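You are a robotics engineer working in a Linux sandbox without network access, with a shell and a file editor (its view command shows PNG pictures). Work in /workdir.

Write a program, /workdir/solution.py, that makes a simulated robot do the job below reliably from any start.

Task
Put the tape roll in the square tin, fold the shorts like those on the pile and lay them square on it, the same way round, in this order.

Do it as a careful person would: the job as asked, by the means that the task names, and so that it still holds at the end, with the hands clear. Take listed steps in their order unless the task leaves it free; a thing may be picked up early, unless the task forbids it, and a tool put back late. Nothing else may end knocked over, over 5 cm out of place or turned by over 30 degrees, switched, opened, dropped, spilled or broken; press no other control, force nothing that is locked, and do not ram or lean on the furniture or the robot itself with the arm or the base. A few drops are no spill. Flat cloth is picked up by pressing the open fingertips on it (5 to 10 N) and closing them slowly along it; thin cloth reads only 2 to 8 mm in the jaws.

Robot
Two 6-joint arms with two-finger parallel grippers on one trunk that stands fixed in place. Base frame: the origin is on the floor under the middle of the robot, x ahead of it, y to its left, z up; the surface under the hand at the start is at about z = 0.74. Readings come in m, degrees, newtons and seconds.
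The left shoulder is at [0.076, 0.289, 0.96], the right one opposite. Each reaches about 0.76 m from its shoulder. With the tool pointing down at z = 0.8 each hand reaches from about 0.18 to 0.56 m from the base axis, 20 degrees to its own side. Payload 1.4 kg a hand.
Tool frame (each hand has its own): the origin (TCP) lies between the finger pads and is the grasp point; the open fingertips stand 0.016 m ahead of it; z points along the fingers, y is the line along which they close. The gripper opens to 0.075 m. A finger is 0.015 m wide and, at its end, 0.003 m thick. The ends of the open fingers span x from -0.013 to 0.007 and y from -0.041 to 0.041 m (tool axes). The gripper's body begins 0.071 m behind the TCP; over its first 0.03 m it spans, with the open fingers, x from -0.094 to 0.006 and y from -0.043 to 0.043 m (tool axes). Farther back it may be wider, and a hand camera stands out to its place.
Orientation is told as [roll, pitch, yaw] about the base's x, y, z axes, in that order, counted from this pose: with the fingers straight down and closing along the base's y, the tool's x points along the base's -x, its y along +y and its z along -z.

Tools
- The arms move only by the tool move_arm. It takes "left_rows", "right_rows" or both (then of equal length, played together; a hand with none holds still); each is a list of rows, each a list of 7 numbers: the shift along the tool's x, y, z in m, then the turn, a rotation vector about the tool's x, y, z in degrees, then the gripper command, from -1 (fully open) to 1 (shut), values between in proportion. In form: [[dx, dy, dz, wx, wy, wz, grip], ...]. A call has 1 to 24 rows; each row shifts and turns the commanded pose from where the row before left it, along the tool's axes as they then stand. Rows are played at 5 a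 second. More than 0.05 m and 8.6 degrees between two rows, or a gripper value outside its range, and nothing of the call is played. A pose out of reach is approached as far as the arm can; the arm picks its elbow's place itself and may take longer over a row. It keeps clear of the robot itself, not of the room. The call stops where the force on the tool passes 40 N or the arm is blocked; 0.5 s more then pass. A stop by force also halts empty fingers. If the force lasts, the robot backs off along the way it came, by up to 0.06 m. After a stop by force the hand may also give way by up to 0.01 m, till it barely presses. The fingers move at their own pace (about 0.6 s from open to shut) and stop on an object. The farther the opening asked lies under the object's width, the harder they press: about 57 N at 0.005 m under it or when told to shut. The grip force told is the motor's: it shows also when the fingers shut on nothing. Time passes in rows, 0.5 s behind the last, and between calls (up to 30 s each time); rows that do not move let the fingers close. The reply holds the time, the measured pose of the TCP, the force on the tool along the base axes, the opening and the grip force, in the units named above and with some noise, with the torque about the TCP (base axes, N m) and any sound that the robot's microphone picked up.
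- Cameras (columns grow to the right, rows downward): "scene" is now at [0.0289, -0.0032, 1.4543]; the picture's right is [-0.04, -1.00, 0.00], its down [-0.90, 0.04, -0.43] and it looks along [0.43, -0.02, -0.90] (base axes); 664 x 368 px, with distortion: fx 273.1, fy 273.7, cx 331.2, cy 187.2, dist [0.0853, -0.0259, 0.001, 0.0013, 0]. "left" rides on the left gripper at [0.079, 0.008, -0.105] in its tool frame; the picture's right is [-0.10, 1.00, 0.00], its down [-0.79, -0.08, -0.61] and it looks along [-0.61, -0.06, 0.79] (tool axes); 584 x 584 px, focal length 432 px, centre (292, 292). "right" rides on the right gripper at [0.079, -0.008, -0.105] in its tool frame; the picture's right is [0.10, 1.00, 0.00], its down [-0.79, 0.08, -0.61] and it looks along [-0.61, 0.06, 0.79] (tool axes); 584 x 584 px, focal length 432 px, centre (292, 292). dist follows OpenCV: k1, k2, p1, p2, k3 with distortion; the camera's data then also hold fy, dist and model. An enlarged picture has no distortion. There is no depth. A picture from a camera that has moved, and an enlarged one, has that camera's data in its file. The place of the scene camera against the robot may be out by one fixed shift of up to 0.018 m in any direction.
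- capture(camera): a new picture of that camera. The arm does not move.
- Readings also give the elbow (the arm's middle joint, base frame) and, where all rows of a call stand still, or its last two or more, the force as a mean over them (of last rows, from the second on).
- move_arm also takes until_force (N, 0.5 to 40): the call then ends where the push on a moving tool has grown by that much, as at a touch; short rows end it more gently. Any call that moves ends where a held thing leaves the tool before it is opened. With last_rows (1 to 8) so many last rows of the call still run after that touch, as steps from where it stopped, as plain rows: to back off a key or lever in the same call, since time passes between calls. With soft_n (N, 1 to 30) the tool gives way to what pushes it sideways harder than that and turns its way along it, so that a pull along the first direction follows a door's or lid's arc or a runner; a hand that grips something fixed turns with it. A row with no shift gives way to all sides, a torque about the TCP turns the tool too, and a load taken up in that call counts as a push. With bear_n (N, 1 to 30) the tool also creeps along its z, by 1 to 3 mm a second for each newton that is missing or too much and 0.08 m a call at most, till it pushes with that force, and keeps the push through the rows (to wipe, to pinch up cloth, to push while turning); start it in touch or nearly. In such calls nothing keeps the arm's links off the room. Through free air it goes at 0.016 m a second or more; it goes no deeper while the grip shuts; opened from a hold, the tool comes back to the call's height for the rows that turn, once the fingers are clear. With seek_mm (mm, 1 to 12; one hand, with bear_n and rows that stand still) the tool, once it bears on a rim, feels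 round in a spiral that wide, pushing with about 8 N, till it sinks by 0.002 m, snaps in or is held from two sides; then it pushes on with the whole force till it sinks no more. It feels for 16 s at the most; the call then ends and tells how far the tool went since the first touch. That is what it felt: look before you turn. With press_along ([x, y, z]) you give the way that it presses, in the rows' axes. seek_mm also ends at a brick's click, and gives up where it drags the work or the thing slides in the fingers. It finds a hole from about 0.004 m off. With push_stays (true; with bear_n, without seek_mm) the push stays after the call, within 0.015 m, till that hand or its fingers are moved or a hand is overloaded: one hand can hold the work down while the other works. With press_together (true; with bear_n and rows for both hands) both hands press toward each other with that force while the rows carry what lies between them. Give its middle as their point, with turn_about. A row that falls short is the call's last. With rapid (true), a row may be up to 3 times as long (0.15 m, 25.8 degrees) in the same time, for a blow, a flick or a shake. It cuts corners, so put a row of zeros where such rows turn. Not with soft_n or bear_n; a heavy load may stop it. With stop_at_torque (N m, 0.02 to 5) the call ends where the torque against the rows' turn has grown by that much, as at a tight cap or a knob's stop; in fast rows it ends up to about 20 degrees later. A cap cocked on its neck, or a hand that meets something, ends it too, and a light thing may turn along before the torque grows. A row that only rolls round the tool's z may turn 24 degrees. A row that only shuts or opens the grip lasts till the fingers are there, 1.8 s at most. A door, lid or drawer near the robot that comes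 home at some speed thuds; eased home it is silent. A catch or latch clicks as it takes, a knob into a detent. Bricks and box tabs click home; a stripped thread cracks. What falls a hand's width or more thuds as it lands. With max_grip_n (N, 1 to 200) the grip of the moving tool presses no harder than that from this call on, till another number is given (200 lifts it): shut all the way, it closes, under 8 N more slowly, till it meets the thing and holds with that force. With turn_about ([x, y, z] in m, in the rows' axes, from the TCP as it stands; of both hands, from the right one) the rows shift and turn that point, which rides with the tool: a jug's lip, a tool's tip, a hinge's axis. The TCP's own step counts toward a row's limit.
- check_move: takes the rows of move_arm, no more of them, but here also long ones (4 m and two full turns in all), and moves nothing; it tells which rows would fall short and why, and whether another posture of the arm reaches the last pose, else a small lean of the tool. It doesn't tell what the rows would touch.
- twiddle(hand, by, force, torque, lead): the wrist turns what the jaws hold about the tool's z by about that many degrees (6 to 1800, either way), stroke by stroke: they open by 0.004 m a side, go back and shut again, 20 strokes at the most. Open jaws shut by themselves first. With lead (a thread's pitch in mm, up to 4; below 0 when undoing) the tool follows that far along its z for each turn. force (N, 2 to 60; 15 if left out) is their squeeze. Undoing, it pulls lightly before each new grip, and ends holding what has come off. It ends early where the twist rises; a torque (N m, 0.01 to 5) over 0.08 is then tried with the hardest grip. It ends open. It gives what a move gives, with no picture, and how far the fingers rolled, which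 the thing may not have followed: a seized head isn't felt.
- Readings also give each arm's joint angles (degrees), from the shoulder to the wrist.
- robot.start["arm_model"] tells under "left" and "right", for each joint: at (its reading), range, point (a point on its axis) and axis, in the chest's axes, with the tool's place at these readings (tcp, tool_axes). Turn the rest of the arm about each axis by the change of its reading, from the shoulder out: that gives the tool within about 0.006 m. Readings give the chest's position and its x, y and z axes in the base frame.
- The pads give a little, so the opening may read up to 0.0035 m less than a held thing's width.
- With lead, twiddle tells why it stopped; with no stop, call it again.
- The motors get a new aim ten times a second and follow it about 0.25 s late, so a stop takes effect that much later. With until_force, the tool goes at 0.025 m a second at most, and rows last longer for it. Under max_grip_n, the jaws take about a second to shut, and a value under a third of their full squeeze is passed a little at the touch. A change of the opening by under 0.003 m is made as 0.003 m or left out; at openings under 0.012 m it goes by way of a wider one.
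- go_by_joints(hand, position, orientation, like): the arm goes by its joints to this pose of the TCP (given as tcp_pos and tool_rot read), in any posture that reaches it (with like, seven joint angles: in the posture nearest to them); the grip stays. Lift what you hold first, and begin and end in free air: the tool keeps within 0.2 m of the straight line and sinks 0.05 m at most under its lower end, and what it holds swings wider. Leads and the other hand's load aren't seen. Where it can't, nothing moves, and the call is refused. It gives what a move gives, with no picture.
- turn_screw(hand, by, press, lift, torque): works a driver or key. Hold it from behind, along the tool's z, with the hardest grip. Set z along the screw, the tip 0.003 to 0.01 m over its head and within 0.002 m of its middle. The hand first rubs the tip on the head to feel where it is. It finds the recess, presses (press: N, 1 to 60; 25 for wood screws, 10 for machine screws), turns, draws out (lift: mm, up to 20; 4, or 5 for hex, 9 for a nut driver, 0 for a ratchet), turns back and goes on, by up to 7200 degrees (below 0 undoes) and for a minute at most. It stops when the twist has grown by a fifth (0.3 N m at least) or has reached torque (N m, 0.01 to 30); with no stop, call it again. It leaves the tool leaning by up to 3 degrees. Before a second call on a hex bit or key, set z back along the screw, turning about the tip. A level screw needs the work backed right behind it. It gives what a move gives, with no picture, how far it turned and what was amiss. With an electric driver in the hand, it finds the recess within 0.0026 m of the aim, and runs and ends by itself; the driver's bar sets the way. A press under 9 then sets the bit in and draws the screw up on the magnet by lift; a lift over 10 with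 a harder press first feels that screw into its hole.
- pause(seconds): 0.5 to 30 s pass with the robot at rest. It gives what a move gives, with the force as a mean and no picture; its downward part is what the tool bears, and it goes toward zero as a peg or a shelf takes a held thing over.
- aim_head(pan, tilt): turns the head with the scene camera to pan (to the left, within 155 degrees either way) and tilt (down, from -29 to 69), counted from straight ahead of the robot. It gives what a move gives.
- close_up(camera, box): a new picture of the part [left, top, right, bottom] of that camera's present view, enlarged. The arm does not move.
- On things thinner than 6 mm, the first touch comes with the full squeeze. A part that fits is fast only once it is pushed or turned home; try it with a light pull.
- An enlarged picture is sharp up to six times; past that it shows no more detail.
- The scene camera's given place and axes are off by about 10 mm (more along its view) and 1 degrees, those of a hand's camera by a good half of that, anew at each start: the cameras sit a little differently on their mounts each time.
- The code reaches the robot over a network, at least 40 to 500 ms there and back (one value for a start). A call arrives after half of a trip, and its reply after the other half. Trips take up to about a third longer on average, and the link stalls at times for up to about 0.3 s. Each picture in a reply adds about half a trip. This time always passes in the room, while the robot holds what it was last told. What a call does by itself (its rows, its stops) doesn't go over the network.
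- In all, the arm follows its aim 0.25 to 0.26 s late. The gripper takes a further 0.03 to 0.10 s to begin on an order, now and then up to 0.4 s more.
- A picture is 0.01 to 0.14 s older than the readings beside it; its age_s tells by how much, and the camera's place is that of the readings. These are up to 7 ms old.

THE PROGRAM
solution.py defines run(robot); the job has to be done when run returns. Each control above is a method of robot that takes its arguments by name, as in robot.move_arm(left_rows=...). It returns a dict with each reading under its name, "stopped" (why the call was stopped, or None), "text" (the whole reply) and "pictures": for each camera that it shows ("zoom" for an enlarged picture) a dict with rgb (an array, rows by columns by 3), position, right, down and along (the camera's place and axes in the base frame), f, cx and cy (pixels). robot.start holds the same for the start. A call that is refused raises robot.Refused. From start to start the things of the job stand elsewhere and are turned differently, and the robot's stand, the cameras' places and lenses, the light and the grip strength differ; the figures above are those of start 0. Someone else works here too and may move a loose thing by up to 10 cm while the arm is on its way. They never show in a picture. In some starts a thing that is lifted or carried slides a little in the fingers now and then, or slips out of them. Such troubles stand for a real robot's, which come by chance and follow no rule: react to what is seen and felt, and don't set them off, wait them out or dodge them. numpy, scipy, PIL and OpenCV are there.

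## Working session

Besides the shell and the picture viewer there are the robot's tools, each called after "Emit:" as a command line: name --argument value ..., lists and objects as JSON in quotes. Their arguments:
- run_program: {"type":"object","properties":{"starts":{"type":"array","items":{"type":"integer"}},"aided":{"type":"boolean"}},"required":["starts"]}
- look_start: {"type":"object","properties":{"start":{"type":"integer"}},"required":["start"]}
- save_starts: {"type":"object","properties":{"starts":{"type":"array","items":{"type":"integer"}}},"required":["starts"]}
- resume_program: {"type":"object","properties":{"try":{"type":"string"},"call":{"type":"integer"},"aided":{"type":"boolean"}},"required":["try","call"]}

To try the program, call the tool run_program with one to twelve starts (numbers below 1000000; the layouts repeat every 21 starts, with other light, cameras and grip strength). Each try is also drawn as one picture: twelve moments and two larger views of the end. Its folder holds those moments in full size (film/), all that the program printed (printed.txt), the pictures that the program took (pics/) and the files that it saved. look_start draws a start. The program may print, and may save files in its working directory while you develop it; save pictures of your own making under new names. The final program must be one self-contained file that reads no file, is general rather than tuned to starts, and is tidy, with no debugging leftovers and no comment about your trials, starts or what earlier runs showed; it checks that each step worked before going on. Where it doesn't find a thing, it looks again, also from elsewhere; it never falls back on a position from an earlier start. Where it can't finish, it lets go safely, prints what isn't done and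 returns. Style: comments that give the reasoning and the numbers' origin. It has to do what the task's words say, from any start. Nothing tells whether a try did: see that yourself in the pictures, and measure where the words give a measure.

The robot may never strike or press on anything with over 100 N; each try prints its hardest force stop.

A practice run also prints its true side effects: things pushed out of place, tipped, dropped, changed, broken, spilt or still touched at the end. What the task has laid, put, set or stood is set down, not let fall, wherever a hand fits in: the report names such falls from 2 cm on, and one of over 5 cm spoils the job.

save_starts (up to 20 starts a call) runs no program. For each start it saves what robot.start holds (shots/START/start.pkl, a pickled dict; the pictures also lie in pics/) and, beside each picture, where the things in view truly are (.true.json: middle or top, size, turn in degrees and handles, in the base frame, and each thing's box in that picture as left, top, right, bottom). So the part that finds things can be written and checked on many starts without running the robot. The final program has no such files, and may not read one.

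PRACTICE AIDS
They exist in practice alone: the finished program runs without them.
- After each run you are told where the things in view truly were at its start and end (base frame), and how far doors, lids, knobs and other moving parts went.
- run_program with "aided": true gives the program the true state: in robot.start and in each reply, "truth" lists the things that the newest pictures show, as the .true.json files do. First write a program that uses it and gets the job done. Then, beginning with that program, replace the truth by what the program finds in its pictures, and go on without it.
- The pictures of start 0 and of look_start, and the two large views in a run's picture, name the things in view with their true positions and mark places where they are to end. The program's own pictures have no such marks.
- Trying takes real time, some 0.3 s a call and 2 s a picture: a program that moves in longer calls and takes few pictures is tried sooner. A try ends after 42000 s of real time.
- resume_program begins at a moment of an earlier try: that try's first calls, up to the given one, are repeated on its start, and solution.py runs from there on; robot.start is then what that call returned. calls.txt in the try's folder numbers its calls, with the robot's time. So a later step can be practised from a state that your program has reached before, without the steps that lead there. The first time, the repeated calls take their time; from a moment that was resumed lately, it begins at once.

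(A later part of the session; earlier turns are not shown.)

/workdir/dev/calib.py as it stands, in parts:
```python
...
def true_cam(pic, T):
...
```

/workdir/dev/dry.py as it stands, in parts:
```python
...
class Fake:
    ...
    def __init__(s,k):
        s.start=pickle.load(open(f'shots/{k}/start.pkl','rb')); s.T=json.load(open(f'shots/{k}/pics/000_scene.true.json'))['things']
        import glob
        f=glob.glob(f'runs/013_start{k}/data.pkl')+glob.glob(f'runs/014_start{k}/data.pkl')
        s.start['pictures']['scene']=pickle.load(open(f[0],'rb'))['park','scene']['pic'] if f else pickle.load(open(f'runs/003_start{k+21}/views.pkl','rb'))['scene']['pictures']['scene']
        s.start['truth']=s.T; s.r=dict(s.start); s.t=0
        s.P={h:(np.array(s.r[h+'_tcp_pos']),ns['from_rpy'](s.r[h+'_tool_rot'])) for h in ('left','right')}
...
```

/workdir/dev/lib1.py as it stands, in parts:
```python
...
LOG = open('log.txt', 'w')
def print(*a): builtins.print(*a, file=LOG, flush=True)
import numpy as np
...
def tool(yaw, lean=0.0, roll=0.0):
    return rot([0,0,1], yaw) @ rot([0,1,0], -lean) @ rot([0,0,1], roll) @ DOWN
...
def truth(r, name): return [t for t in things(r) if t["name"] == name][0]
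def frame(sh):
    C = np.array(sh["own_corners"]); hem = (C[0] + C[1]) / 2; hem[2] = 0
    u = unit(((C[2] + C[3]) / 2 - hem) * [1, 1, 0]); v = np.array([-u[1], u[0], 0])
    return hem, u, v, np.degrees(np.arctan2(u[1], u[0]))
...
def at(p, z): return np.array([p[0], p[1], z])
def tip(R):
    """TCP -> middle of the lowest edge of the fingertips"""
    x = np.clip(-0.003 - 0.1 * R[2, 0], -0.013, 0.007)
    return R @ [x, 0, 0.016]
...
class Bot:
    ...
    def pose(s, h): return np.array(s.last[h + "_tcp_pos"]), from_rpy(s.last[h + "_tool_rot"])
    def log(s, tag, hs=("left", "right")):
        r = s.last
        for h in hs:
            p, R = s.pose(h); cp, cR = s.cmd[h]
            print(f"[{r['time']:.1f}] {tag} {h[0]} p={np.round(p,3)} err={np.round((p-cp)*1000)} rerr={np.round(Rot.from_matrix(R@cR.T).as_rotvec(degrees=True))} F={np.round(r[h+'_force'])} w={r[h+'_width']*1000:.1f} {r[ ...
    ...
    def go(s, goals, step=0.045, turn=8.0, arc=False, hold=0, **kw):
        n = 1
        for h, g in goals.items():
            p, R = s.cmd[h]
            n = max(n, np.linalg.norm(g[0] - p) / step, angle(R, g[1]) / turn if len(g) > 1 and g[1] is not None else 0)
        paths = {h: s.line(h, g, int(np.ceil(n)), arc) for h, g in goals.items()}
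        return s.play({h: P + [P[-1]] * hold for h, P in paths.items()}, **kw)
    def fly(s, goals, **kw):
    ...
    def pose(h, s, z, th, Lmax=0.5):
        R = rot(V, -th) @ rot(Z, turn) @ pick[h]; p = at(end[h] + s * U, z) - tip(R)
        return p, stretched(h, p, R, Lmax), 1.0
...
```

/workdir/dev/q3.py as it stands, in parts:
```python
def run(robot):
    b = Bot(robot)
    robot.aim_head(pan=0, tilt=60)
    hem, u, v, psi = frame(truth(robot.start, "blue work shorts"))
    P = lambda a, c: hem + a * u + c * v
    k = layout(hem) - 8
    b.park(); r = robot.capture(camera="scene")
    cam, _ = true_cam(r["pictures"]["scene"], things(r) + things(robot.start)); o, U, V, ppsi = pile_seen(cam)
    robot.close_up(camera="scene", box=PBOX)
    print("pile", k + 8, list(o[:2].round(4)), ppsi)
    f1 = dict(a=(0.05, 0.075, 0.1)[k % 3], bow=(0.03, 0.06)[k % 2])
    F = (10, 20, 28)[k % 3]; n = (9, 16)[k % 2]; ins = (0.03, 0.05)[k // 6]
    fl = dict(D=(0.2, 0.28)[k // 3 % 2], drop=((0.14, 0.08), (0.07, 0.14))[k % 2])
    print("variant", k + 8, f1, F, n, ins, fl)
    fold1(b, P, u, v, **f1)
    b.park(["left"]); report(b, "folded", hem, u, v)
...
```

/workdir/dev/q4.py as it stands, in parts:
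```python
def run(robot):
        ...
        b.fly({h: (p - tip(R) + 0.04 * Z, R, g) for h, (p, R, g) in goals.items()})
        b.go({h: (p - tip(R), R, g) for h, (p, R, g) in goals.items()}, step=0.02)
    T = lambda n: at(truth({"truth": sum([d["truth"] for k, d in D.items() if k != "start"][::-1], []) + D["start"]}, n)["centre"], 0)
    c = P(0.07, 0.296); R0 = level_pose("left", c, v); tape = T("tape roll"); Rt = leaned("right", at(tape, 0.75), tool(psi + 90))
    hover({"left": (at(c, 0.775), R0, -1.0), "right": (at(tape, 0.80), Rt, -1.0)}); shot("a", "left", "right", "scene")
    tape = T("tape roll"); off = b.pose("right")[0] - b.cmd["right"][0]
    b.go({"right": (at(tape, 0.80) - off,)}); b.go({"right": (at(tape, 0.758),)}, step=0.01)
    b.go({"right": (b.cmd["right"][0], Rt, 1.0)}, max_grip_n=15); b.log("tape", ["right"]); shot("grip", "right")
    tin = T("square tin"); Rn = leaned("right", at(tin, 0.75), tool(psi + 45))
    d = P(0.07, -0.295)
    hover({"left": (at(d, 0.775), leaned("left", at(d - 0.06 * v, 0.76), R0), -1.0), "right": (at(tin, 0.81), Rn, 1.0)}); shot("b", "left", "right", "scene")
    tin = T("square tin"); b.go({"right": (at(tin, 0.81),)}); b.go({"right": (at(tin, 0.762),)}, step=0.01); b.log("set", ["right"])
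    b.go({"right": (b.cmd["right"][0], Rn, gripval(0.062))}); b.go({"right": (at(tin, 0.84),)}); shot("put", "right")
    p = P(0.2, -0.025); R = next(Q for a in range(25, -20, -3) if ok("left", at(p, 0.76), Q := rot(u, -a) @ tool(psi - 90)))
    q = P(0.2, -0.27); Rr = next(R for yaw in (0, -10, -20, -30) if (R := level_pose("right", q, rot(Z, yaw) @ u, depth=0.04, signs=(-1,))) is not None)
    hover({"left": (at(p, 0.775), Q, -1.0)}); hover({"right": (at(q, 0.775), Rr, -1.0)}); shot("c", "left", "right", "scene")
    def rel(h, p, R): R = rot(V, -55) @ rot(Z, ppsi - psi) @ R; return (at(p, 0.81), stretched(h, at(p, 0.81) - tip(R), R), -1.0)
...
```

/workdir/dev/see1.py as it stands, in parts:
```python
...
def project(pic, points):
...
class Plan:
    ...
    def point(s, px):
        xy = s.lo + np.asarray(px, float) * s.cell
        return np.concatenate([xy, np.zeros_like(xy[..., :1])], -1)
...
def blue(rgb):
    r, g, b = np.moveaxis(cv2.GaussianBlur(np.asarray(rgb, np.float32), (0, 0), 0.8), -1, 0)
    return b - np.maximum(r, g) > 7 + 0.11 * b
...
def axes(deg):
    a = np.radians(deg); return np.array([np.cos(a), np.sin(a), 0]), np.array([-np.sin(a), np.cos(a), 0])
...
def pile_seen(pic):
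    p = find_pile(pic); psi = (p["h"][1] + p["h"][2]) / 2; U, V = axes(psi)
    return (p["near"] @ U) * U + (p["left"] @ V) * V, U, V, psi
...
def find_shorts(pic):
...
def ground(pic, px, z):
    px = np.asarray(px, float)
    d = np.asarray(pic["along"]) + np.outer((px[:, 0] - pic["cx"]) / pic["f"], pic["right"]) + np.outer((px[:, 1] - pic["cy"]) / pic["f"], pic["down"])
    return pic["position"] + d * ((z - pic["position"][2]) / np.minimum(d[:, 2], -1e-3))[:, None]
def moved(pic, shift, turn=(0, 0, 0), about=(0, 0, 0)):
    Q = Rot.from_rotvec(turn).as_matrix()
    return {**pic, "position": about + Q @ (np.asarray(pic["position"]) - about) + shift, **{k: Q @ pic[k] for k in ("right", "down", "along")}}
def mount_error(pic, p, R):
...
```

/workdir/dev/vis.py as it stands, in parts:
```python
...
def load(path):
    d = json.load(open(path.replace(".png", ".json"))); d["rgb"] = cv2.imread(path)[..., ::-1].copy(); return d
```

```bash
cd /workdir && cat > dev/see2.py <<'E'

class Slab:
    """cloth as an upright slab between two heights"""
    def __init__(s, pic, low, high, point):
        plans = [Plan(pic, z) for z in (low, high)]
        mask = cv2.morphologyEx((blue(plans[0].rgb) & blue(plans[1].rgb)).astype(np.uint8), cv2.MORPH_OPEN, np.ones((3, 3)))
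        labels = cv2.connectedComponents(mask)[1]; s.lo = plans[0].lo
        x, y = ((point[:2] - s.lo) / CELL).astype(int)
        s.set((labels == labels[y, x]) & (mask > 0)); s.levels = (low, high)
    def set(s, mask):
        s.mask = mask = mask.astype(np.uint8)
        away = lambda m: cv2.distanceTransform(m, cv2.DIST_L2, cv2.DIST_MASK_PRECISE)
        s.field = cv2.GaussianBlur(away(1 - mask) - away(mask), (0, 0), 1.0) * CELL
    def distance(s, points): return map_coordinates(s.field, ((points[:, :2] - s.lo) / CELL).T[::-1], order=1, mode="nearest")
def free_view(pic, p, R, width=0.075):
    free = np.zeros(pic["rgb"].shape[:2], np.uint8); free[4:-110, 4:-4] = 1
    for s in (-1, 1):
        y = width / 2
        corners = [[0.007, y, 0.016], [0.007, y + 0.004, 0.016], [-0.013, y - 0.001, 0.016], [-0.05, y - 0.003, -0.06], [0.007, y, -0.04], [0.007, y + 0.028, -0.045]]
        hull = cv2.convexHull(project(pic, [p + R @ (np.array(c) * [1, s, 1]) for c in corners]).astype(np.int32))
        cv2.fillPoly(free, [hull], 0); cv2.polylines(free, [hull], True, 0, 30)
    return free
def locate(pic, p, R, slabs):
    about = p + tip(R); free = free_view(pic, p, R)
    cloth = cv2.medianBlur(blue(pic["rgb"]).astype(np.uint8), 7)
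    def pixels(mask, step):
        px = np.argwhere(mask)[::step, ::-1]; far = np.linalg.norm(ground(pic, px, TABLE) - about, axis=1)
        return px[far < 0.22], 1 / (0.002 + 0.03 * far[far < 0.22])
    def distance(x, px):
        cam = moved(pic, x[:3], x[3:], about)
        return np.min([s.distance(ground(cam, px, z)) for s in slabs for z in s.levels], axis=0)
    area, wa = pixels(free, 211); rim, wr = pixels((cv2.dilate(cloth, np.ones((3, 3))) - cloth) & free, 4)
    if len(rim) < 30: return None, 0, 0
    sign = np.where(cloth[area[:, 1], area[:, 0]], 1, -1); spread = np.array([0.02, 0.02, 0.006, 0.06, 0.06, 0.06])
    steps = np.arange(-0.05, 0.051, 0.01)
    starts = sorted((np.array([dx, dy, 0, 0, 0, 0]) for dx in steps for dy in steps), key=lambda x: np.sum(np.clip(distance(x, area) * sign, 0, 0.01) * wa))
    cost = lambda x: np.r_[np.sqrt(np.log1p((distance(x, rim) * wr) ** 2)), 1.5 * x / spread]
    fit = min((least_squares(lambda y: cost(y * spread), x / spread + 1e-3, diff_step=None, max_nfev=40, jac=lambda y: np.array([(cost((y + e) * spread) - cost((y - e) * spread)) / 0.004 for e in 0.002 * np.eye(6)]).T) for x in starts[:5]), key=lambda f: f.cost)
    return fit.x * spread, np.mean(fit.fun[:-6] < 0.8), len(rim)
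E
cat > dev/t4.py <<'E'
import pickle,glob,json,sys
exec(open('/workdir/dev/lib1.py').read().replace("def print","def _print"))
for f in ('see1','see2','calib'): exec(open(f'/workdir/dev/{f}.py').read())
ims=[]
for k in range(8,20):
    D=pickle.load(open(f'runs/013_start{k}/data.pkl','rb'))
    cam,_=true_cam(D['park','scene']['pic'],D['park','scene']['truth']+D['start']); o,U,V,pp=pile_seen(cam); sh=find_shorts(cam)
    slabs=[Slab(cam,0.743,0.747,sh['origin']+0.3*sh['u']),Slab(cam,0.747,0.766,o+0.1*(U-V))]
    line=f"{k}"
    for tag,h in (('a','left'),('b','left'),('c','left'),('c','right'),('d','left'),('d','right')):
        d=D[tag,h]; p,R=d['pose'][h]; m=mount_error(d['pic'],p,R)
        if m is None: m=mount_error(D['c',h]['pic'],*D['c',h]['pose'][h])
        pic=moved(d['pic'],R@m); t=time.time(); x,q,n=locate(pic,p,R,slabs)
        if x is None: line+=' | none'; continue
        line+=f" | {tag}{h[0]} {' '.join(f'{v:3.0f}' for v in np.r_[x[:3]*1000,np.degrees(x[3:])])} {q:.2f}"
        if tag=='d':
            c=moved(pic,x[:3],x[3:],p+tip(R)); px=np.argwhere(np.ones((584,584)))[:,::-1]
            S=(np.min([s.distance(ground(c,px,z)) for s in slabs for z in s.levels],0)<0).reshape(584,584).astype(np.uint8)
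            im=np.clip(255*(pic['rgb']/255.)**0.7,0,255).astype(np.uint8); im[(cv2.dilate(S,np.ones((5,5)))-S)>0]=(255,0,0)
            B=cv2.medianBlur(blue(pic["rgb"]).astype(np.uint8), 7); im[((cv2.dilate(B,np.ones((5,5)))-B)&free_view(pic,p,R))>0]=(0,255,0); ims.append(cv2.resize(im,(250,250),interpolation=cv2.INTER_AREA))
    print(line,round(time.time()-t,1))
while len(ims)%6: ims.append(ims[0]*0)
cv2.imwrite('m0.png',np.vstack([np.hstack(ims[i:i+6]) for i in range(0,len(ims),6)])[...,::-1])
E
python dev/t4.py
```

```text
8 | al   6   5   0  -0  -2   5 1.00 | bl  -2  -7   0  -1  -1   5 0.93 | cl  -5  -3   3  -3   2   2 1.00 | cr  -3 -11  -0  -1  -0  -0 1.00 | dl  -4  -3  -6  -1   2   5 0.74 | dr   1  14  -8  -1   3  -1 0.59 0.4
9 | al   7  -9  -0  -0  -1   2 1.00 | bl   8  13  -6   0   4   2 1.00 | cl  -7   4   2  -2   3   2 1.00 | cr  -4  -4   1  -0   0  -1 1.00 | dl  -2  22 -11   5   3   0 0.67 | dr  -7  15  -2   2   0   2 1.00 0.3
10 | al   3 -13  -0  -1  -0  -0 1.00 | bl   2   9  -2   1   1   0 0.91 | cl  -6  -4   1  -0   4   0 1.00 | cr  -4  -7  -1  -1   0  -1 1.00 | dl  -5  15  -4   2   5   0 0.90 | dr -11   5  -2   3  -2  -0 1.00 0.3
11 | al   2 -13  -1  -1   0   1 1.00 | bl   1  10  -1   1   1   1 0.89 | cl  -4   1   3  -3   3   2 1.00 | cr  -4   1   2   0  -1   2 1.00 | dl   4   6  -8   3   5   3 0.71 | dr  -3  17  -6   0   1   2 0.57 0.5
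12 | al   2   1   1  -0  -1   1 1.00 | bl  -1   2  -0  -0   1   2 1.00 | cl  -3   1   4  -3   1  -0 1.00 | cr  -5  -6   1  -1   0  -0 1.00 | dl   0  -4  -7   2   2   2 0.71 | dr  -3   1  -2  -0  -2   1 1.00 0.3
13 | al   8 -13  -3  -0   2  -3 1.00 | bl   3  10  -1   0  -1  -3 1.00 | cl  -4  -5  -0   0  -1  -2 1.00 | cr -18 -43   2  11   5  -3 0.80 | dl   5   7  -4   3   4  -1 0.68 | dr -23  -6  -4   4  -0   2 0.99 0.3
14 | al  -3 -13   0  -1   0   1 1.00 | bl   6  13  -2   1   2   1 0.92 | cl  -6  -0   0  -0   2   2 1.00 | cr  -5  -1  -0  -0   0   0 1.00 | dl   1  15  -4   2   3   2 0.88 | dr  -7  11  -1   2  -2   2 1.00 0.4
15 | al  -0   1   1  -1  -1   1 1.00 | bl  -2  -5   1  -1  -0   1 0.99 | cl  -3  -3   3  -2   1  -0 1.00 | cr  -5  -8   6  11   1   2 0.85 | dl  -4  -9 -11   2   2   3 0.68 | dr  -1  14  -3   2  -1   4 1.00 0.3
16 | al  -3  -4   1  -0  -0  -4 1.00 | bl  10  13  -2   2   1  -5 0.96 | cl  -4  -1  -3   2  -2  -2 1.00 | cr   6  -6  12   9   8   3 0.90 | dl   4   1  -8   3   2  -2 0.94 | dr  -5  10   1   2  -5   2 0.97 0.4
17 | al  12   4   1  -0  -1   2 1.00 | bl  -9  -8   1  -1  -1   2 1.00 | cl  -3  -3   4  -2   1   0 1.00 | cr  -2  -0   3   9   0   6 0.89 | dl  -8 -14  -2   0   3   4 0.87 | dr  -3  14   3  -3  -5   4 0.96 0.4
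18 | al  -2 -11  -0  -0   1  -3 1.00 | bl   2  20  -2   1  -1  -2 1.00 | cl  -3   4   1  -1   0  -0 1.00 | cr  -0  -4   4   9   4   3 0.87 | dl   8  15 -11   5   2  -2 0.63 | dr  -4  10   1   1  -4   2 0.98 0.4
19 | al   3 -12   0  -1   0  -1 1.00 | bl  -0   8  -1   0   1  -1 1.00 | cl  -1   0   5  -4   0  -0 1.00 | cr  -9  -9   3  -1   4  -3 1.00 | dl  12   2 -18   6   2  -2 0.65 | dr   4  14 -18  -2   5  -4 0.52 0.7
```

View /workdir/m0.png

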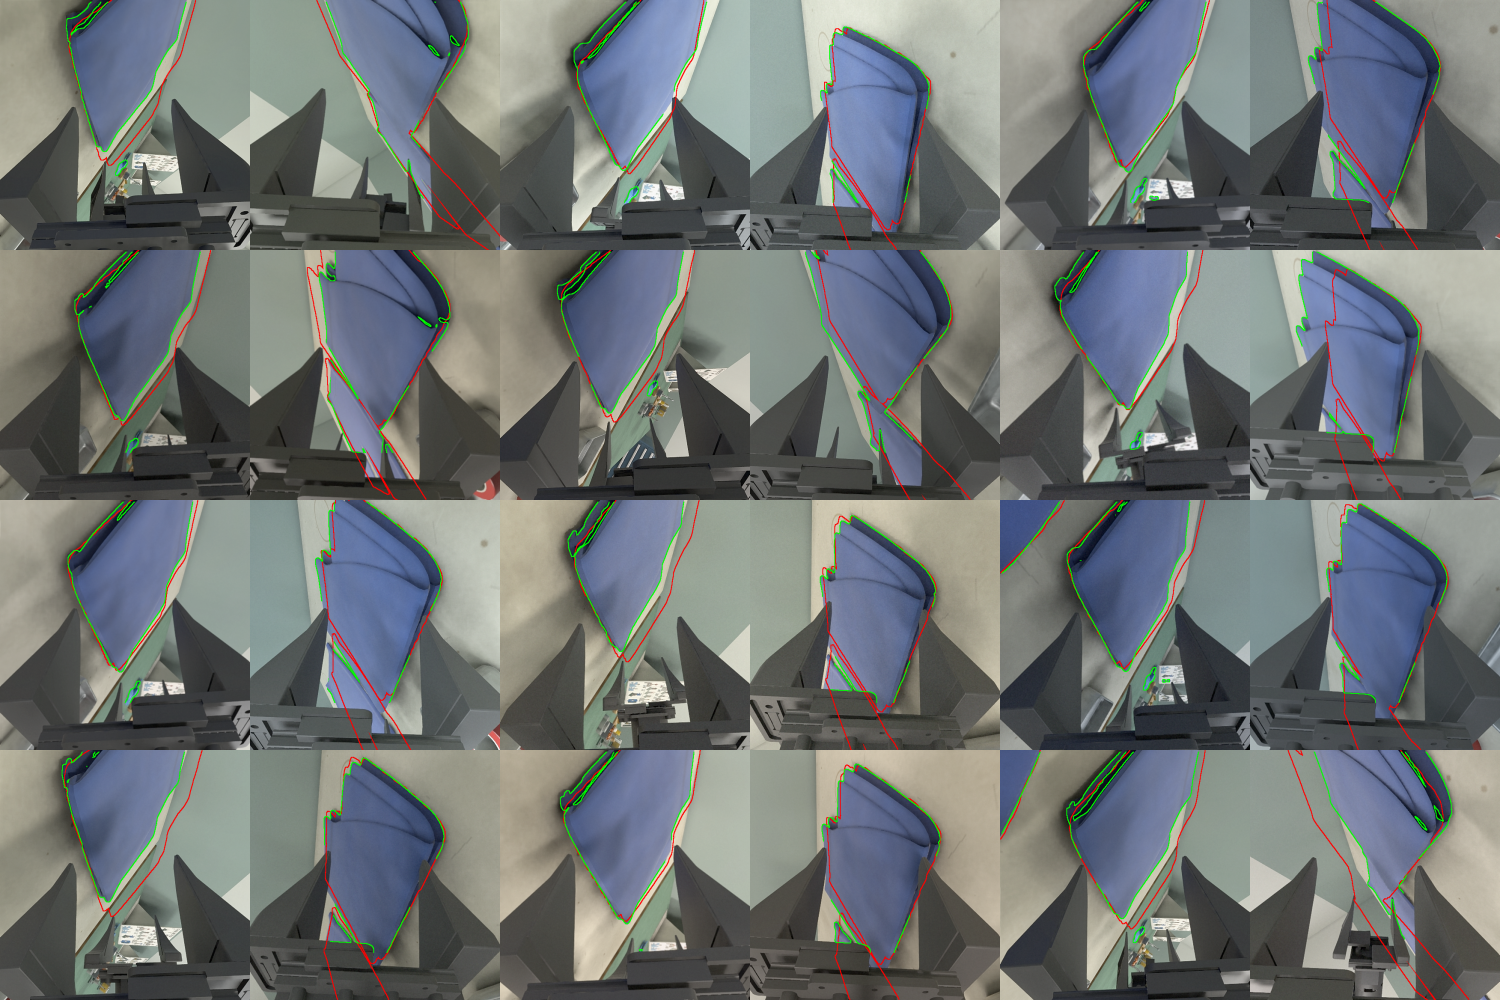

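```bash
cd /workdir && python - <<'E'
s=open('dev/see2.py').read()
i=s.index('def locate')
s=s[:i]+'''def locate(pic, p, R, slabs):
    about = p + tip(R); cloth = cv2.medianBlur(blue(pic["rgb"]).astype(np.uint8), 7)
    if cloth.sum() < 2000: return None, 0, 0
    bright = cv2.blur(pic["rgb"].max(-1), (5, 5)); dark = bright < 0.33 * np.median(bright[cloth > 0])
    free = free_view(pic, p, R) & (1 - cv2.dilate(dark.astype(np.uint8), np.ones((7, 7))))
    def pixels(mask, step):
        px = np.argwhere(mask)[::step, ::-1]; g = ground(pic, px, TABLE); far = np.linalg.norm(g - about, axis=1)
        slant = np.linalg.norm((g - pic["position"])[:, :2], axis=1) / (pic["position"][2] - TABLE)
        return px[far < 0.2], 1 / (0.001 + 0.02 * far + 0.003 * slant)[far < 0.2]
    def distance(x, px):
        cam = moved(pic, x[:3], x[3:], about)
        return np.min([s.distance(ground(cam, px, z)) for s in slabs for z in s.levels], axis=0)
    area, wa = pixels(free, 211); rim, wr = pixels((cv2.dilate(cloth, np.ones((3, 3))) - cloth) & free, 4)
    if len(rim) < 30: return None, 0, 0
    sign = np.where(cloth[area[:, 1], area[:, 0]], 1, -1); spread = np.array([0.02, 0.02, 0.006, 0.04, 0.04, 0.06])
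    steps = np.arange(-0.05, 0.051, 0.01)
    starts = sorted((np.array([dx, dy, 0, 0, 0, 0]) for dx in steps for dy in steps), key=lambda x: np.sum(np.clip(distance(x, area) * sign, 0, 0.01) * wa))
    cost = lambda y: np.r_[np.arctan(distance(y * spread, rim) * wr) * np.sqrt(150 / len(rim)), y]
    fit = min((least_squares(cost, x / spread, max_nfev=30) for x in starts[:5]), key=lambda f: f.cost)
    return fit.x * spread, np.mean(np.abs(distance(fit.x * spread, rim) * wr) < 1), len(rim)
'''
open('dev/see2.py','w').write(s)
E
python dev/t4.py
```

```text
8 | al   8   5   1   0  -1   5 1.00 | bl  -2  -7   1  -1  -0   5 0.93 | cl  -5  -2   4  -3   1   3 1.00 | cr  -2 -12   1  -0   0   0 1.00 | dl -11  -1  -0  -1   0   5 0.99 | dr  -3   1   2  -0  -0   0 0.94 0.3
9 | al   8 -10  -0   0  -0   2 1.00 | bl   7  14  -3  -0   1   3 0.97 | cl  -7   4   3  -2   2   3 1.00 | cr  -4  -4   1  -0   0  -1 1.00 | dl -12  10  -2   0   0   1 1.00 | dr  -7  16  -1   0  -0   2 1.00 0.3
10 | al   3 -13   0  -1  -0  -0 1.00 | bl   2  10  -2  -1   1   0 0.99 | cl  -7  -3   1  -0   1   3 1.00 | cr  -4  -7  -1   0   1  -1 1.00 | none | dr  -9   7  -3   2  -0  -1 1.00 0.3
11 | al   2 -14  -1  -0   0   1 1.00 | bl   1  10  -2   0   0   1 0.92 | cl  -4   2   4  -2   2   3 1.00 | cr  -4   2  -1   1  -1   3 1.00 | dl  -7  15  -2  -0   0   0 0.98 | dr  -3  12  -0  -1  -1   3 0.97 0.3
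12 | al   2   1   2  -0  -1   1 1.00 | bl  -4   2   0  -0   0   2 1.00 | cl  -2   2   5  -3   1   0 1.00 | cr  -5  -7   1  -0   0  -0 1.00 | dl  -4   5  -2   0  -0   1 1.00 | dr  -4  -1   0   0  -1   1 1.00 0.3
13 | al   8 -13  -3  -0   1  -3 1.00 | bl   4  10  -1   0  -0  -3 1.00 | cl  -3  -5  -0   0  -0  -2 1.00 | cr -20 -32  -1  -0   1  -3 0.78 | dl  -2   1   0   0  -0  -2 1.00 | dr -24  -4  -2   3   0   1 1.00 0.3
14 | al  -3 -13  -0  -1  -0   1 1.00 | bl   4  13  -2  -0   1   1 1.00 | cl  -7  -0   0  -0   1   2 1.00 | cr  -5  -2   1  -0   0   0 1.00 | dl  -3  31  -3   0   0  -0 1.00 | dr  -6  12  -1   2  -2   2 1.00 0.3
15 | al  -0   1   2  -0  -0   1 1.00 | bl  -2  -4   2  -0  -0   1 0.99 | cl  -2  -1   4  -1   0  -0 1.00 | cr  -6  -0   2   1  -0   1 0.84 | none | dr  -0  16  -3   0  -1   5 1.00 0.3
16 | al  -3  -4   1  -0   0  -4 1.00 | bl   5  14  -2   0  -1  -4 1.00 | cl  -4  -2  -4   2  -2  -2 1.00 | cr   3  -1   6   5   0  -0 0.75 | dl  -1   8  -1   0  -1  -4 1.00 | dr   0  13  -1   1  -2   2 1.00 0.3
17 | al  11   4   2  -0  -1   2 1.00 | bl  -9  -9   1  -0  -1   2 0.99 | cl  -3  -1   6  -2   1   0 1.00 | cr  -2   6   2   0  -1   5 0.85 | dl -11 -14  -2  -1   1   3 1.00 | dr   1  13   1  -0  -1   5 0.93 0.4
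18 | al  -2 -11  -0   0   1  -3 1.00 | bl   4  21  -1   0   0  -3 1.00 | cl  -3   4   1  -1   0  -0 1.00 | cr  -2   1   2   2  -0   2 0.87 | dl  -2  19  -0   1   0  -3 0.98 | dr  -1  11  -0   1  -2   2 1.00 0.4
19 | al   3 -12   1  -0   0  -1 1.00 | bl  -1   8  -0  -0   1  -1 1.00 | cl  -0   2   7  -3   0  -0 1.00 | cr -11  -5   0  -1   2  -4 1.00 | dl   1  11  -1   1   1  -2 1.00 | dr  -6   4  -0   0  -1  -1 1.00 0.3
```

```bash
cd /workdir && python - <<'E'
s=open('dev/see2.py').read()
s=s.replace('''dark = bright < 0.33 * np.median(bright[cloth > 0])
    free = free_view(pic, p, R) & (1 - cv2.dilate(dark.astype(np.uint8), np.ones((7, 7))))''','''dark = bright < 0.5 * np.median(bright[cloth > 0])
    cloth |= cv2.morphologyEx(cloth, cv2.MORPH_CLOSE, np.ones((41, 41))) & dark
    free = free_view(pic, p, R)''')
open('dev/see2.py','w').write(s)
s=open('dev/t4.py').read()
s=s.replace("if tag=='d':","if (tag,h) in (('c','right'),('d','left')) and k in (10,13,14,15,16,17):")
open('dev/t4.py','w').write(s)
E
python dev/t4.py | cut -d'|' -f1,5-
```

```text
8 | cr  -3 -11   0  -0  -0  -0 1.00 | dl  -9  -7  -2  -1   0   5 1.00 | dr  -3   1   2  -0  -0   0 0.94 0.1
9 | cr  -4  -4   1  -0   0  -1 1.00 | dl -13  21  -2   0   1   1 1.00 | dr  -8  16  -1   2  -1   2 1.00 0.2
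10 | cr  -5  -7  -0   0  -0  -2 1.00 | dl -10  23  -4   1   1  -1 1.00 | dr -10   7  -1   2  -0  -1 1.00 0.2
11 | cr  -3   1   3  -1  -0   3 1.00 | dl  -6  15  -2  -0   0  -0 0.98 | dr  -3  11  -1   0  -1   3 1.00 0.2
12 | cr  -5  -6   0  -0   0  -0 1.00 | dl  -7   5   1  -0  -0   1 1.00 | dr  -1   2  -3  -0  -0   1 1.00 0.1
13 | cr -20 -32  -1  -0   1  -3 0.78 | dl  -0   4  -0   1   1  -2 1.00 | dr -23  -3  -3   3   0   1 1.00 0.2
14 | cr  -5  -1  -0  -1   0   0 1.00 | dl  -5  22  -2   0  -0   0 1.00 | dr  -6  11  -0   2  -1   2 1.00 0.2
15 | cr  -5  -0   2   1   0   2 0.84 | dl -14  -7   0  -0   0   3 1.00 | dr  -2  13  -0   2  -1   4 1.00 0.2
16 | cr   3  -1   6   5   0  -0 0.75 | dl  -1   6  -4   0   0  -2 1.00 | dr  -0  13  -0   1  -2   2 1.00 0.2
17 | cr  -2   6   2   0  -1   5 0.85 | dl -13 -13   0  -1   0   4 1.00 | dr   1  14  -0  -1  -2   5 0.93 0.2
18 | cr  -2   1   2   2  -0   2 0.87 | dl  -1  20  -1   1   0  -2 1.00 | dr  -2  11  -0   1  -2   2 1.00 0.2
19 | cr -10  -7   2  -1   2  -5 1.00 | dl   2  10  -3   2   1  -1 1.00 | dr  -6   4  -0   0  -0  -2 1.00 0.1
```

View /workdir/m0.png

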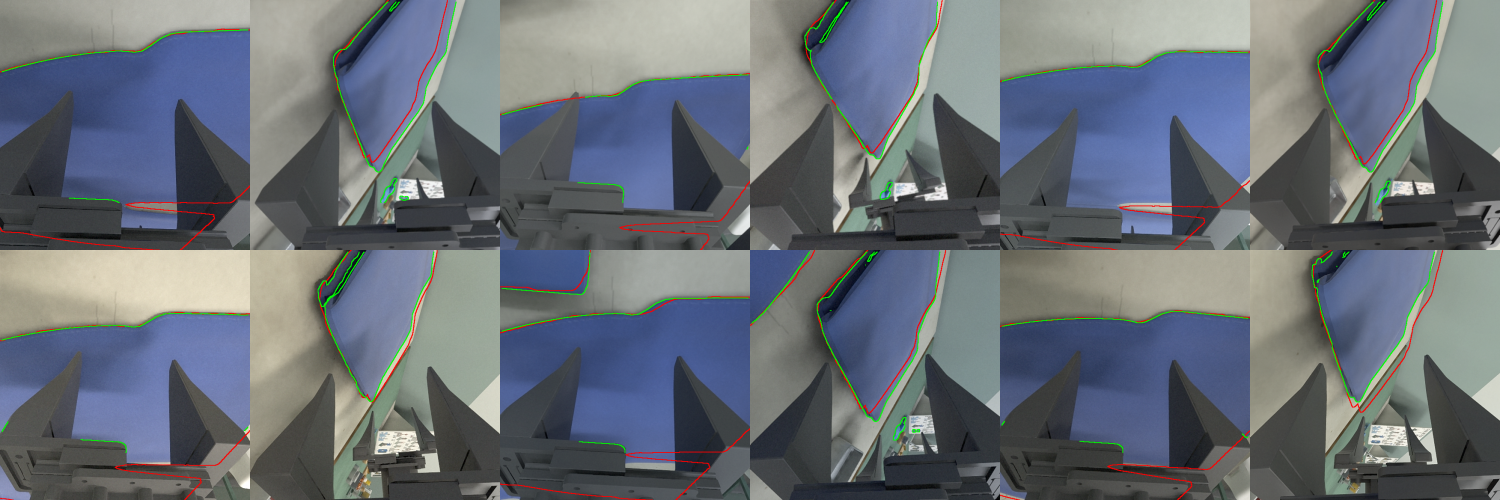

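```bash
cd /workdir && cat > dev/t5.py <<'E'
import pickle,glob,json,sys
exec(open('/workdir/dev/lib1.py').read().replace("def print","def _print"))
for f in ('see1','see2','calib'): exec(open(f'/workdir/dev/{f}.py').read())
rows=[[],[],[],[]]
for k in (8,10,13,14,15,17,18):
    D=pickle.load(open(f'runs/013_start{k}/data.pkl','rb'))
    for r,t in zip(rows,('a','grip','b')): r.append(cv2.resize(D[t,'right']['pic']['rgb'],(210,210),interpolation=cv2.INTER_AREA))
    c=np.array([t for t in D['start'] if t['name']=='square tin'][0]['centre'])
    rows[3].append(cv2.resize(Plan(D['park','scene']['pic'],0.77,c-0.15,c+0.15).rgb.astype(np.uint8),(210,210)))
cv2.imwrite('m0.png',np.vstack([np.hstack(r) for r in rows])[...,::-1])
print([t for t in D['start'] if 'tin' in t['name'] or 'tape' in t['name']])
E
python dev/t5.py
```

```text
[{'name': 'tape roll', 'centre': [0.376, -0.219, 0.749], 'size': [0.05, 0.05, 0.019], 'yaw': -78.0, 'tilt': 0, 'foot_top_z': [0.74, 0.759]}, {'name': 'tin', 'top': [0.332, -0.359, 0.744], 'size': [0.104, 0.104], 'yaw': -91.0}, {'name': 'square tin', 'centre': [0.332, -0.359, 0.755], 'size': [0.11, 0.11, 0.03], 'yaw': -91.0, 'tilt': 0, 'foot_top_z': [0.74, 0.77]}]
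```

View /workdir/m0.png

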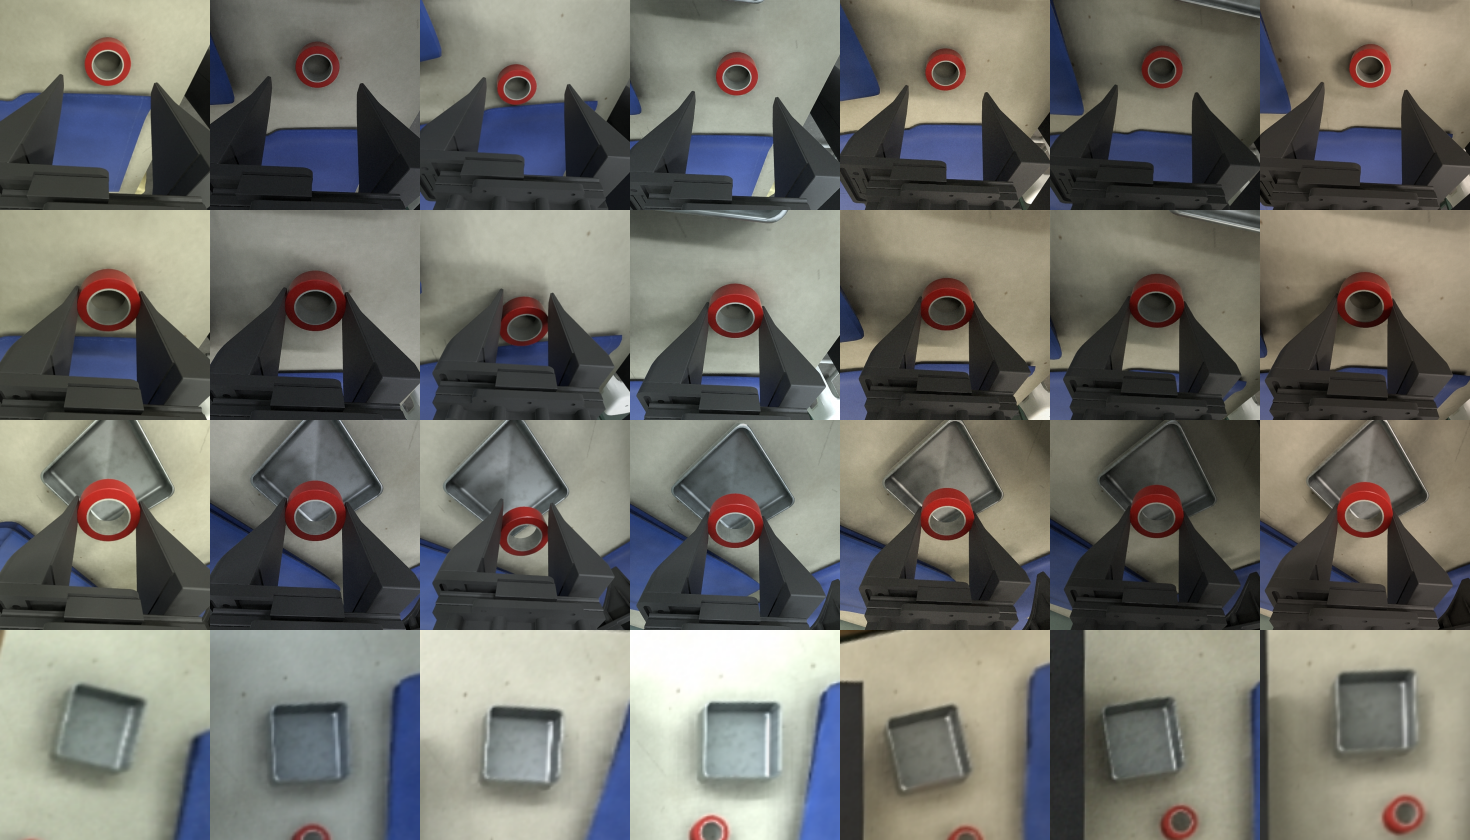

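```bash
cd /workdir && cat >> dev/see2.py <<'E'
def find_tin(pic, lo=(0.1, -0.65), hi=(0.85, 0.3)):
    plan = Plan(pic, TABLE + 0.03, lo, hi)
    usable = cv2.erode((plan.seen & ~blue(plan.rgb) & ~red(plan.rgb)).astype(np.float32), np.ones((7, 7)))
    grey = np.log(cv2.GaussianBlur(plan.rgb[..., 0], (0, 0), 0.7) + 15)
    gy, gx = np.gradient(grey); half = 0.054 / CELL; best = (-np.inf,)
    X, Y = np.meshgrid(*[np.arange(-48, 49)] * 2)
    mean = lambda image, mask: cv2.filter2D(image, -1, np.float32(mask / mask.sum()), borderType=cv2.BORDER_CONSTANT)
    rough = mean(np.tanh(np.hypot(gx, gy) / 0.05) * usable, np.hypot(X, Y) < 0.55 * half)
    for yaw in range(-45, 45, 5):
        sides = []
        for a in range(yaw, yaw + 360, 90):
            (c, s, _), _ = axes(a)
            across = np.tanh(np.maximum(abs(c * gx + s * gy) - abs(c * gy - s * gx), 0) / 0.05) * usable
            sides.append(mean(np.float32(across), (abs(c * X + s * Y - half) < 1.3) & (abs(c * Y - s * X) < 0.85 * half)))
        score = np.mean(np.sqrt(np.maximum(sides, 0)), axis=0) ** 2 - 0.5 * rough
        _, top, _, px = cv2.minMaxLoc(score)
        if top > best[0]: best = (top, plan.point(px), yaw, score)
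    return best
E
cat > dev/t6.py <<'E'
import pickle,glob,json,sys
exec(open('/workdir/dev/lib1.py').read().replace("def print","def _print"))
for f in ('see1','see2','calib'): exec(open(f'/workdir/dev/{f}.py').read())
def second(b):
    s=b[3].copy(); cv2.circle(s,cv2.minMaxLoc(s)[3],20,-1,-1); return s.max()
for k in list(range(8,20))+list(range(21,31)):
    T=json.load(open(f'shots/{k%21}/pics/000_scene.true.json'))['things']; t=[t for t in T if t['name']=='square tin'][0]
    D=pickle.load(open(f'runs/013_start{k}/data.pkl','rb')) if k<21 else None
    pic=D['park','scene']['pic'] if D else pickle.load(open(f'runs/003_start{k}/views.pkl','rb'))['scene']['pictures']['scene']
    t0=time.time(); b=find_tin(pic); line=f"{k} {b[0]:.2f} {second(b):.2f} {((b[1]-t['centre'])[:2]*1000).round()} {(b[2]-t['yaw']+45)%90-45} {time.time()-t0:.1f}s"
    if D:
        d=D['b','right']; p,R=d['pose']['right']; m=mount_error(D['a','right']['pic'],*D['a','right']['pose']['right'])
        b=find_tin(moved(d['pic'],R@m),p-0.2,p+0.2); line+=f" | {b[0]:.2f} {second(b):.2f} {((b[1]-t['centre'])[:2]*1000).round()} {(b[2]-t['yaw']+45)%90-45}"
        b=find_tin(D['end','scene']['pic']); line+=f" | {b[0]:.2f} {second(b):.2f} {((b[1]-t['centre'])[:2]*1000).round()}"
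    print(line)
E
python dev/t6.py
```

```text
8 0.65 0.31 [ -7. -11.] 1.0 0.8s | 0.33 0.13 [3. 1.] 1.0 | 0.68 0.31 [ -7. -11.]Traceback (most recent call last):
  File "/workdir/dev/t6.py", line 13, in <module>
    b=find_tin(moved(d['pic'],R@m),p-0.2,p+0.2); line+=f" | {b[0]:.2f} {second(b):.2f} {((b[1]-t['centre'])[:2]*1000).round()} {(b[2]-t['yaw']+45)%90-45}"
                              ~^~
ValueError: matmul: Input operand 1 does not have enough dimensions (has 0, gufunc core with signature (n?,k),(k,m?)->(n?,m?) requires 1)
```

```bash
cd /workdir && sed -i "s/m=mount_error(D\['a','right'\]\['pic'\],\*D\['a','right'\]/m=mount_error(D['c','right']['pic'],*D['c','right']/" dev/t6.py && python dev/t6.py
```

```text
8 0.65 0.31 [ -7. -11.] 1.0 0.7s | 0.33 0.13 [3. 1.] 1.0 | 0.68 0.31 [ -7. -11.]
9 0.68 0.29 [ 8. -2.] -1.0 0.8s | 0.35 0.14 [  1. -10.] -6.0 | 0.71 0.28 [10. -2.]
10 0.66 0.28 [-9. 10.] -3.0 0.7s | 0.32 0.20 [-0.  5.] -3.0 | 0.70 0.28 [-9. 10.]
11 0.64 0.27 [8. 5.] -1.0 0.7s | 0.37 0.14 [-0. -3.] -1.0 | 0.75 0.27 [8. 5.]
12 0.65 0.36 [-3.  4.] 0.0 0.7s | 0.42 0.15 [ 3. -6.] 5.0 | 0.65 0.35 [-3.  4.]
13 0.68 0.31 [-6. 13.] 0.0 0.7s | 0.35 0.14 [21. -8.] 0.0 | 0.57 0.30 [-8. 33.]
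14 0.71 0.28 [9. 6.] 0.0 0.7s | 0.45 0.15 [ 1. -2.] 0.0 | 0.76 0.28 [9. 6.]
15 0.57 0.25 [-22.  24.] -2.0 0.7s | 0.36 0.24 [ 0. -8.] 3.0 | 0.66 0.25 [-22.  22.]
16 0.64 0.27 [-14.   5.] -1.0 0.7s | 0.37 0.13 [-4. -1.] -1.0 | 0.64 0.28 [-14.   5.]
17 0.57 0.29 [-18.   3.] -1.0 0.7s | 0.38 0.17 [ 2. -4.] -1.0 | 0.65 0.27 [-18.   5.]
18 0.61 0.26 [ 14. -35.] 1.0 0.7s | 0.45 0.16 [ 0. -0.] 1.0 | 0.75 0.26 [ 14. -35.]
19 0.63 0.31 [-21.   7.] 0.0 0.7s | 0.40 0.22 [ 5. -2.] 5.0 | 0.63 0.31 [-21.   7.]
21 0.50 0.30 [-29.  18.] -2.0 0.7s
22 0.57 0.28 [ 2. 21.] 2.0 0.7s
23 0.64 0.29 [-9. 23.] 3.0 0.8s
24 0.70 0.28 [-34.  10.] -2.0 0.7s
25 0.59 0.28 [-15.   3.] -2.0 0.6s
26 0.59 0.33 [ 1. 19.] 3.0 0.7s
27 0.66 0.30 [-17.   5.] -2.0 0.7s
28 0.58 0.32 [-27.  16.] 0.0 0.7s
29 0.55 0.30 [-11.  15.] 1.0 0.7s
30 0.62 0.27 [-6. 10.] -1.0 0.7s
```

```bash
cd /workdir && for k in 9 10 14 15 16 18 19; do grep -E "shut|over" runs/014_start$k/log.txt | sed "s/^[^ ]* /$k /" | tr -s ' '; done; python dev/tops.py 014 1 6 0.28 0.2 0.0016
```

```text
9 shut l p=[0.273 0.464 0.757] err=[ 2. -1. 9.] rerr=[-1. -0. 0.] F=[ 2. 0. 10.] w=7.8 
9 over l p=[ 0.253 -0.12 0.768] err=[4. 3. 2.] rerr=[ 0. -1. -0.] F=[-2. 6. 2.] w=7.3 
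9 shut r p=[ 0.38 -0.094 0.758] err=[ 5. 6. 38.] rerr=[-0. -1. -0.] F=[-2. 1. 19.] w=6.7 
9 shut l p=[0.401 0.131 0.761] err=[ 18. -11. 21.] rerr=[-3. -4. 0.] F=[-1. 1. 11.] w=7.6 
10 shut l p=[0.384 0.57 0.759] err=[ 5. 7. 20.] rerr=[ 2. -1. 0.] F=[-1. 0. 9.] w=0.0 
10 shut l p=[0.384 0.56 0.758] err=[ 4. 9. 25.] rerr=[ 2. -0. 0.] F=[-3. -0. 11.] w=2.2 
10 over l p=[ 0.358 -0.023 0.769] err=[3. 2. 3.] rerr=[ 0. -1. 0.] F=[-4. 5. 2.] w=2.2 
10 shut r p=[0.456 0.016 0.756] err=[-3. 9. 82.] rerr=[ 1. 1. -1.] F=[-6. -3. 28.] w=6.5 
10 shut l p=[0.481 0.237 0.76 ] err=[12. -6. 23.] rerr=[-2. -3. 0.] F=[-4. 0. 12.] w=8.7 
14 shut l p=[0.332 0.536 0.759] err=[ 5. 6. 16.] rerr=[ 2. -1. -0.] F=[1. 0. 8.] w=2.0 
14 over l p=[ 0.335 -0.058 0.772] err=[4. 2. 6.] rerr=[ 1. -0. 0.] F=[-2. 3. 2.] w=2.0 
14 shut r p=[0.477 0.003 0.761] err=[-3. 7. 34.] rerr=[ 1. 0. -0.] F=[-2. -0. 12.] w=8.7 
14 shut l p=[0.5 0.207 0.761] err=[18. 3. 26.] rerr=[-0. -4. 1.] F=[-4. 3. 11.] w=7.1 
15 shut l p=[0.434 0.442 0.757] err=[ 5. -3. 17.] rerr=[-0. -1. 0.] F=[ 2. -2. 8.] w=2.0 
15 over l p=[ 0.304 -0.124 0.772] err=[1. 6. 6.] rerr=[ 1. -0. -0.] F=[-4. 6. 2.] w=2.0 
15 shut r p=[ 0.441 -0.107 0.759] err=[10. 5. 45.] rerr=[-0. -2. -0.] F=[-0. 1. 18.] w=10.7 
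15 shut l p=[0.498 0.094 0.761] err=[ 16. -11. 29.] rerr=[-3. -3. -0.] F=[ 0. 0. 10.] w=8.4 
16 shut l p=[0.333 0.449 0.757] err=[ 2. -0. 11.] rerr=[ 0. -0. -0.] F=[ 0. -1. 8.] w=6.2 
16 over l p=[ 0.294 -0.13 0.774] err=[1. 3. 7.] rerr=[1. 0. 0.] F=[ 1. -1. 1.] w=6.2 
16 shut r p=[ 0.394 -0.088 0.759] err=[ 2. 8. 57.] rerr=[-0. -0. -0.] F=[-5. 1. 26.] w=8.3 
16 shut l p=[0.422 0.118 0.76 ] err=[13. -8. 23.] rerr=[-2. -3. 0.] F=[-3. 1. 9.] w=8.5 
18 shut l p=[0.309 0.498 0.757] err=[ 3. 3. 11.] rerr=[ 1. -0. 0.] F=[-0. 1. 9.] w=2.2 
18 over l p=[ 0.3 -0.09 0.77] err=[3. 3. 5.] rerr=[ 0. -1. 0.] F=[ 1. -0. 2.] w=2.2 
18 shut r p=[ 0.417 -0.039 0.758] err=[-5. 10. 49.] rerr=[ 1. 1. -0.] F=[-5. -0. 19.] w=8.1 
18 shut l p=[0.442 0.167 0.764] err=[16. -7. 26.] rerr=[-2. -3. 0.] F=[-2. 0. 14.] w=9.0 
19 shut l p=[0.37 0.601 0.76 ] err=[ 3. 7. 22.] rerr=[ 2. -0. 0.] F=[ 3. 3. 10.] w=0.0 
19 shut l p=[0.374 0.59 0.76 ] err=[ 5. 10. 27.] rerr=[ 2. -1. 0.] F=[ 1. 0. 10.] w=2.1 
19 over l p=[0.421 0.012 0.769] err=[0. 4. 3.] rerr=[ 1. -0. -0.] F=[-4. 2. 0.] w=2.1 
19 shut r p=[0.537 0.104 0.755] err=[18. 47. 91.] rerr=[13. -5. 4.] F=[-2. -3. 16.] w=7.0 
19 shut l p=[0.506 0.281 0.759] err=[12. -6. 25.] rerr=[-2. -3. 0.] F=[-3. 1. 10.] w=9.0 
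```

View /workdir/m0.png

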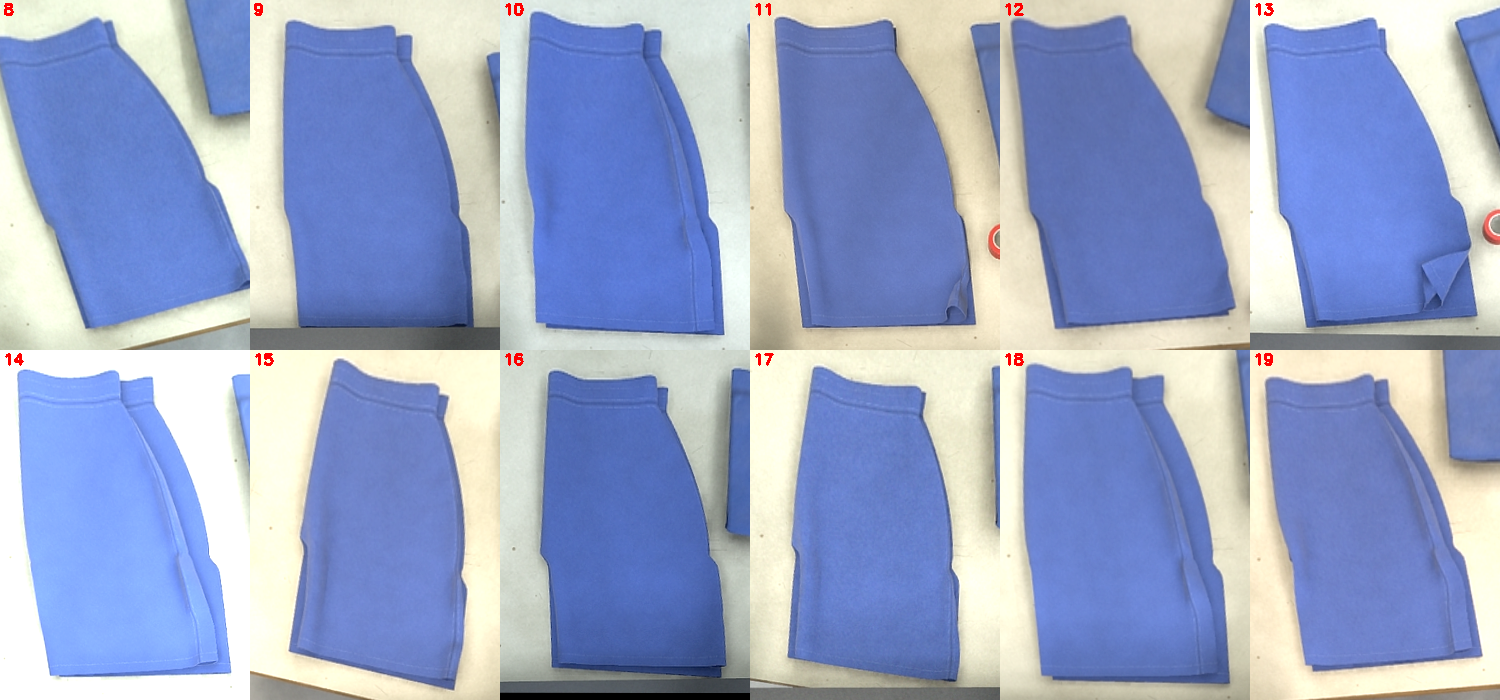

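```bash
cd /workdir && cat > dev/q6.py <<'E'

def run(robot):
    b = Bot(robot); D = []
    hem, u, v, psi = frame(truth(robot.start, "blue work shorts"))
    for p, R in (([0.3, -0.3], tool(0)), ([0.3, -0.3], tool(90, 25)), ([0.3, -0.3], tool(-60, 25)), ([0.3, -0.15], tool(60, 0)), ([0.5, -0.38], tool(-10, 30, 90)), ([0.6, -0.38], tool(-10, 45, 0))):
        q = at(p, TABLE) - tip(R); b.fly({"right": (q + 0.1 * Z, R, 1.0)}); b.go({"right": (q + 0.03 * Z,)}, step=0.025)
        for d in (-0.02, 0.01, 0.025, 0.04):
            b.go({"right": (q - d * Z * (1 if d < 0 or p[0] > 0.4 else 0.6),)}, step=0.007)
            D.append((b.cmd["right"], b.pose("right"), b.last["right_force"], b.last["right_wrist_torque"]))
        b.go({"right": (q + 0.1 * Z,)})
    pickle.dump(D, open("d.pkl", "wb"))
E
cat dev/lib1.py dev/q6.py > solution.py
```

```text
(no output)
```

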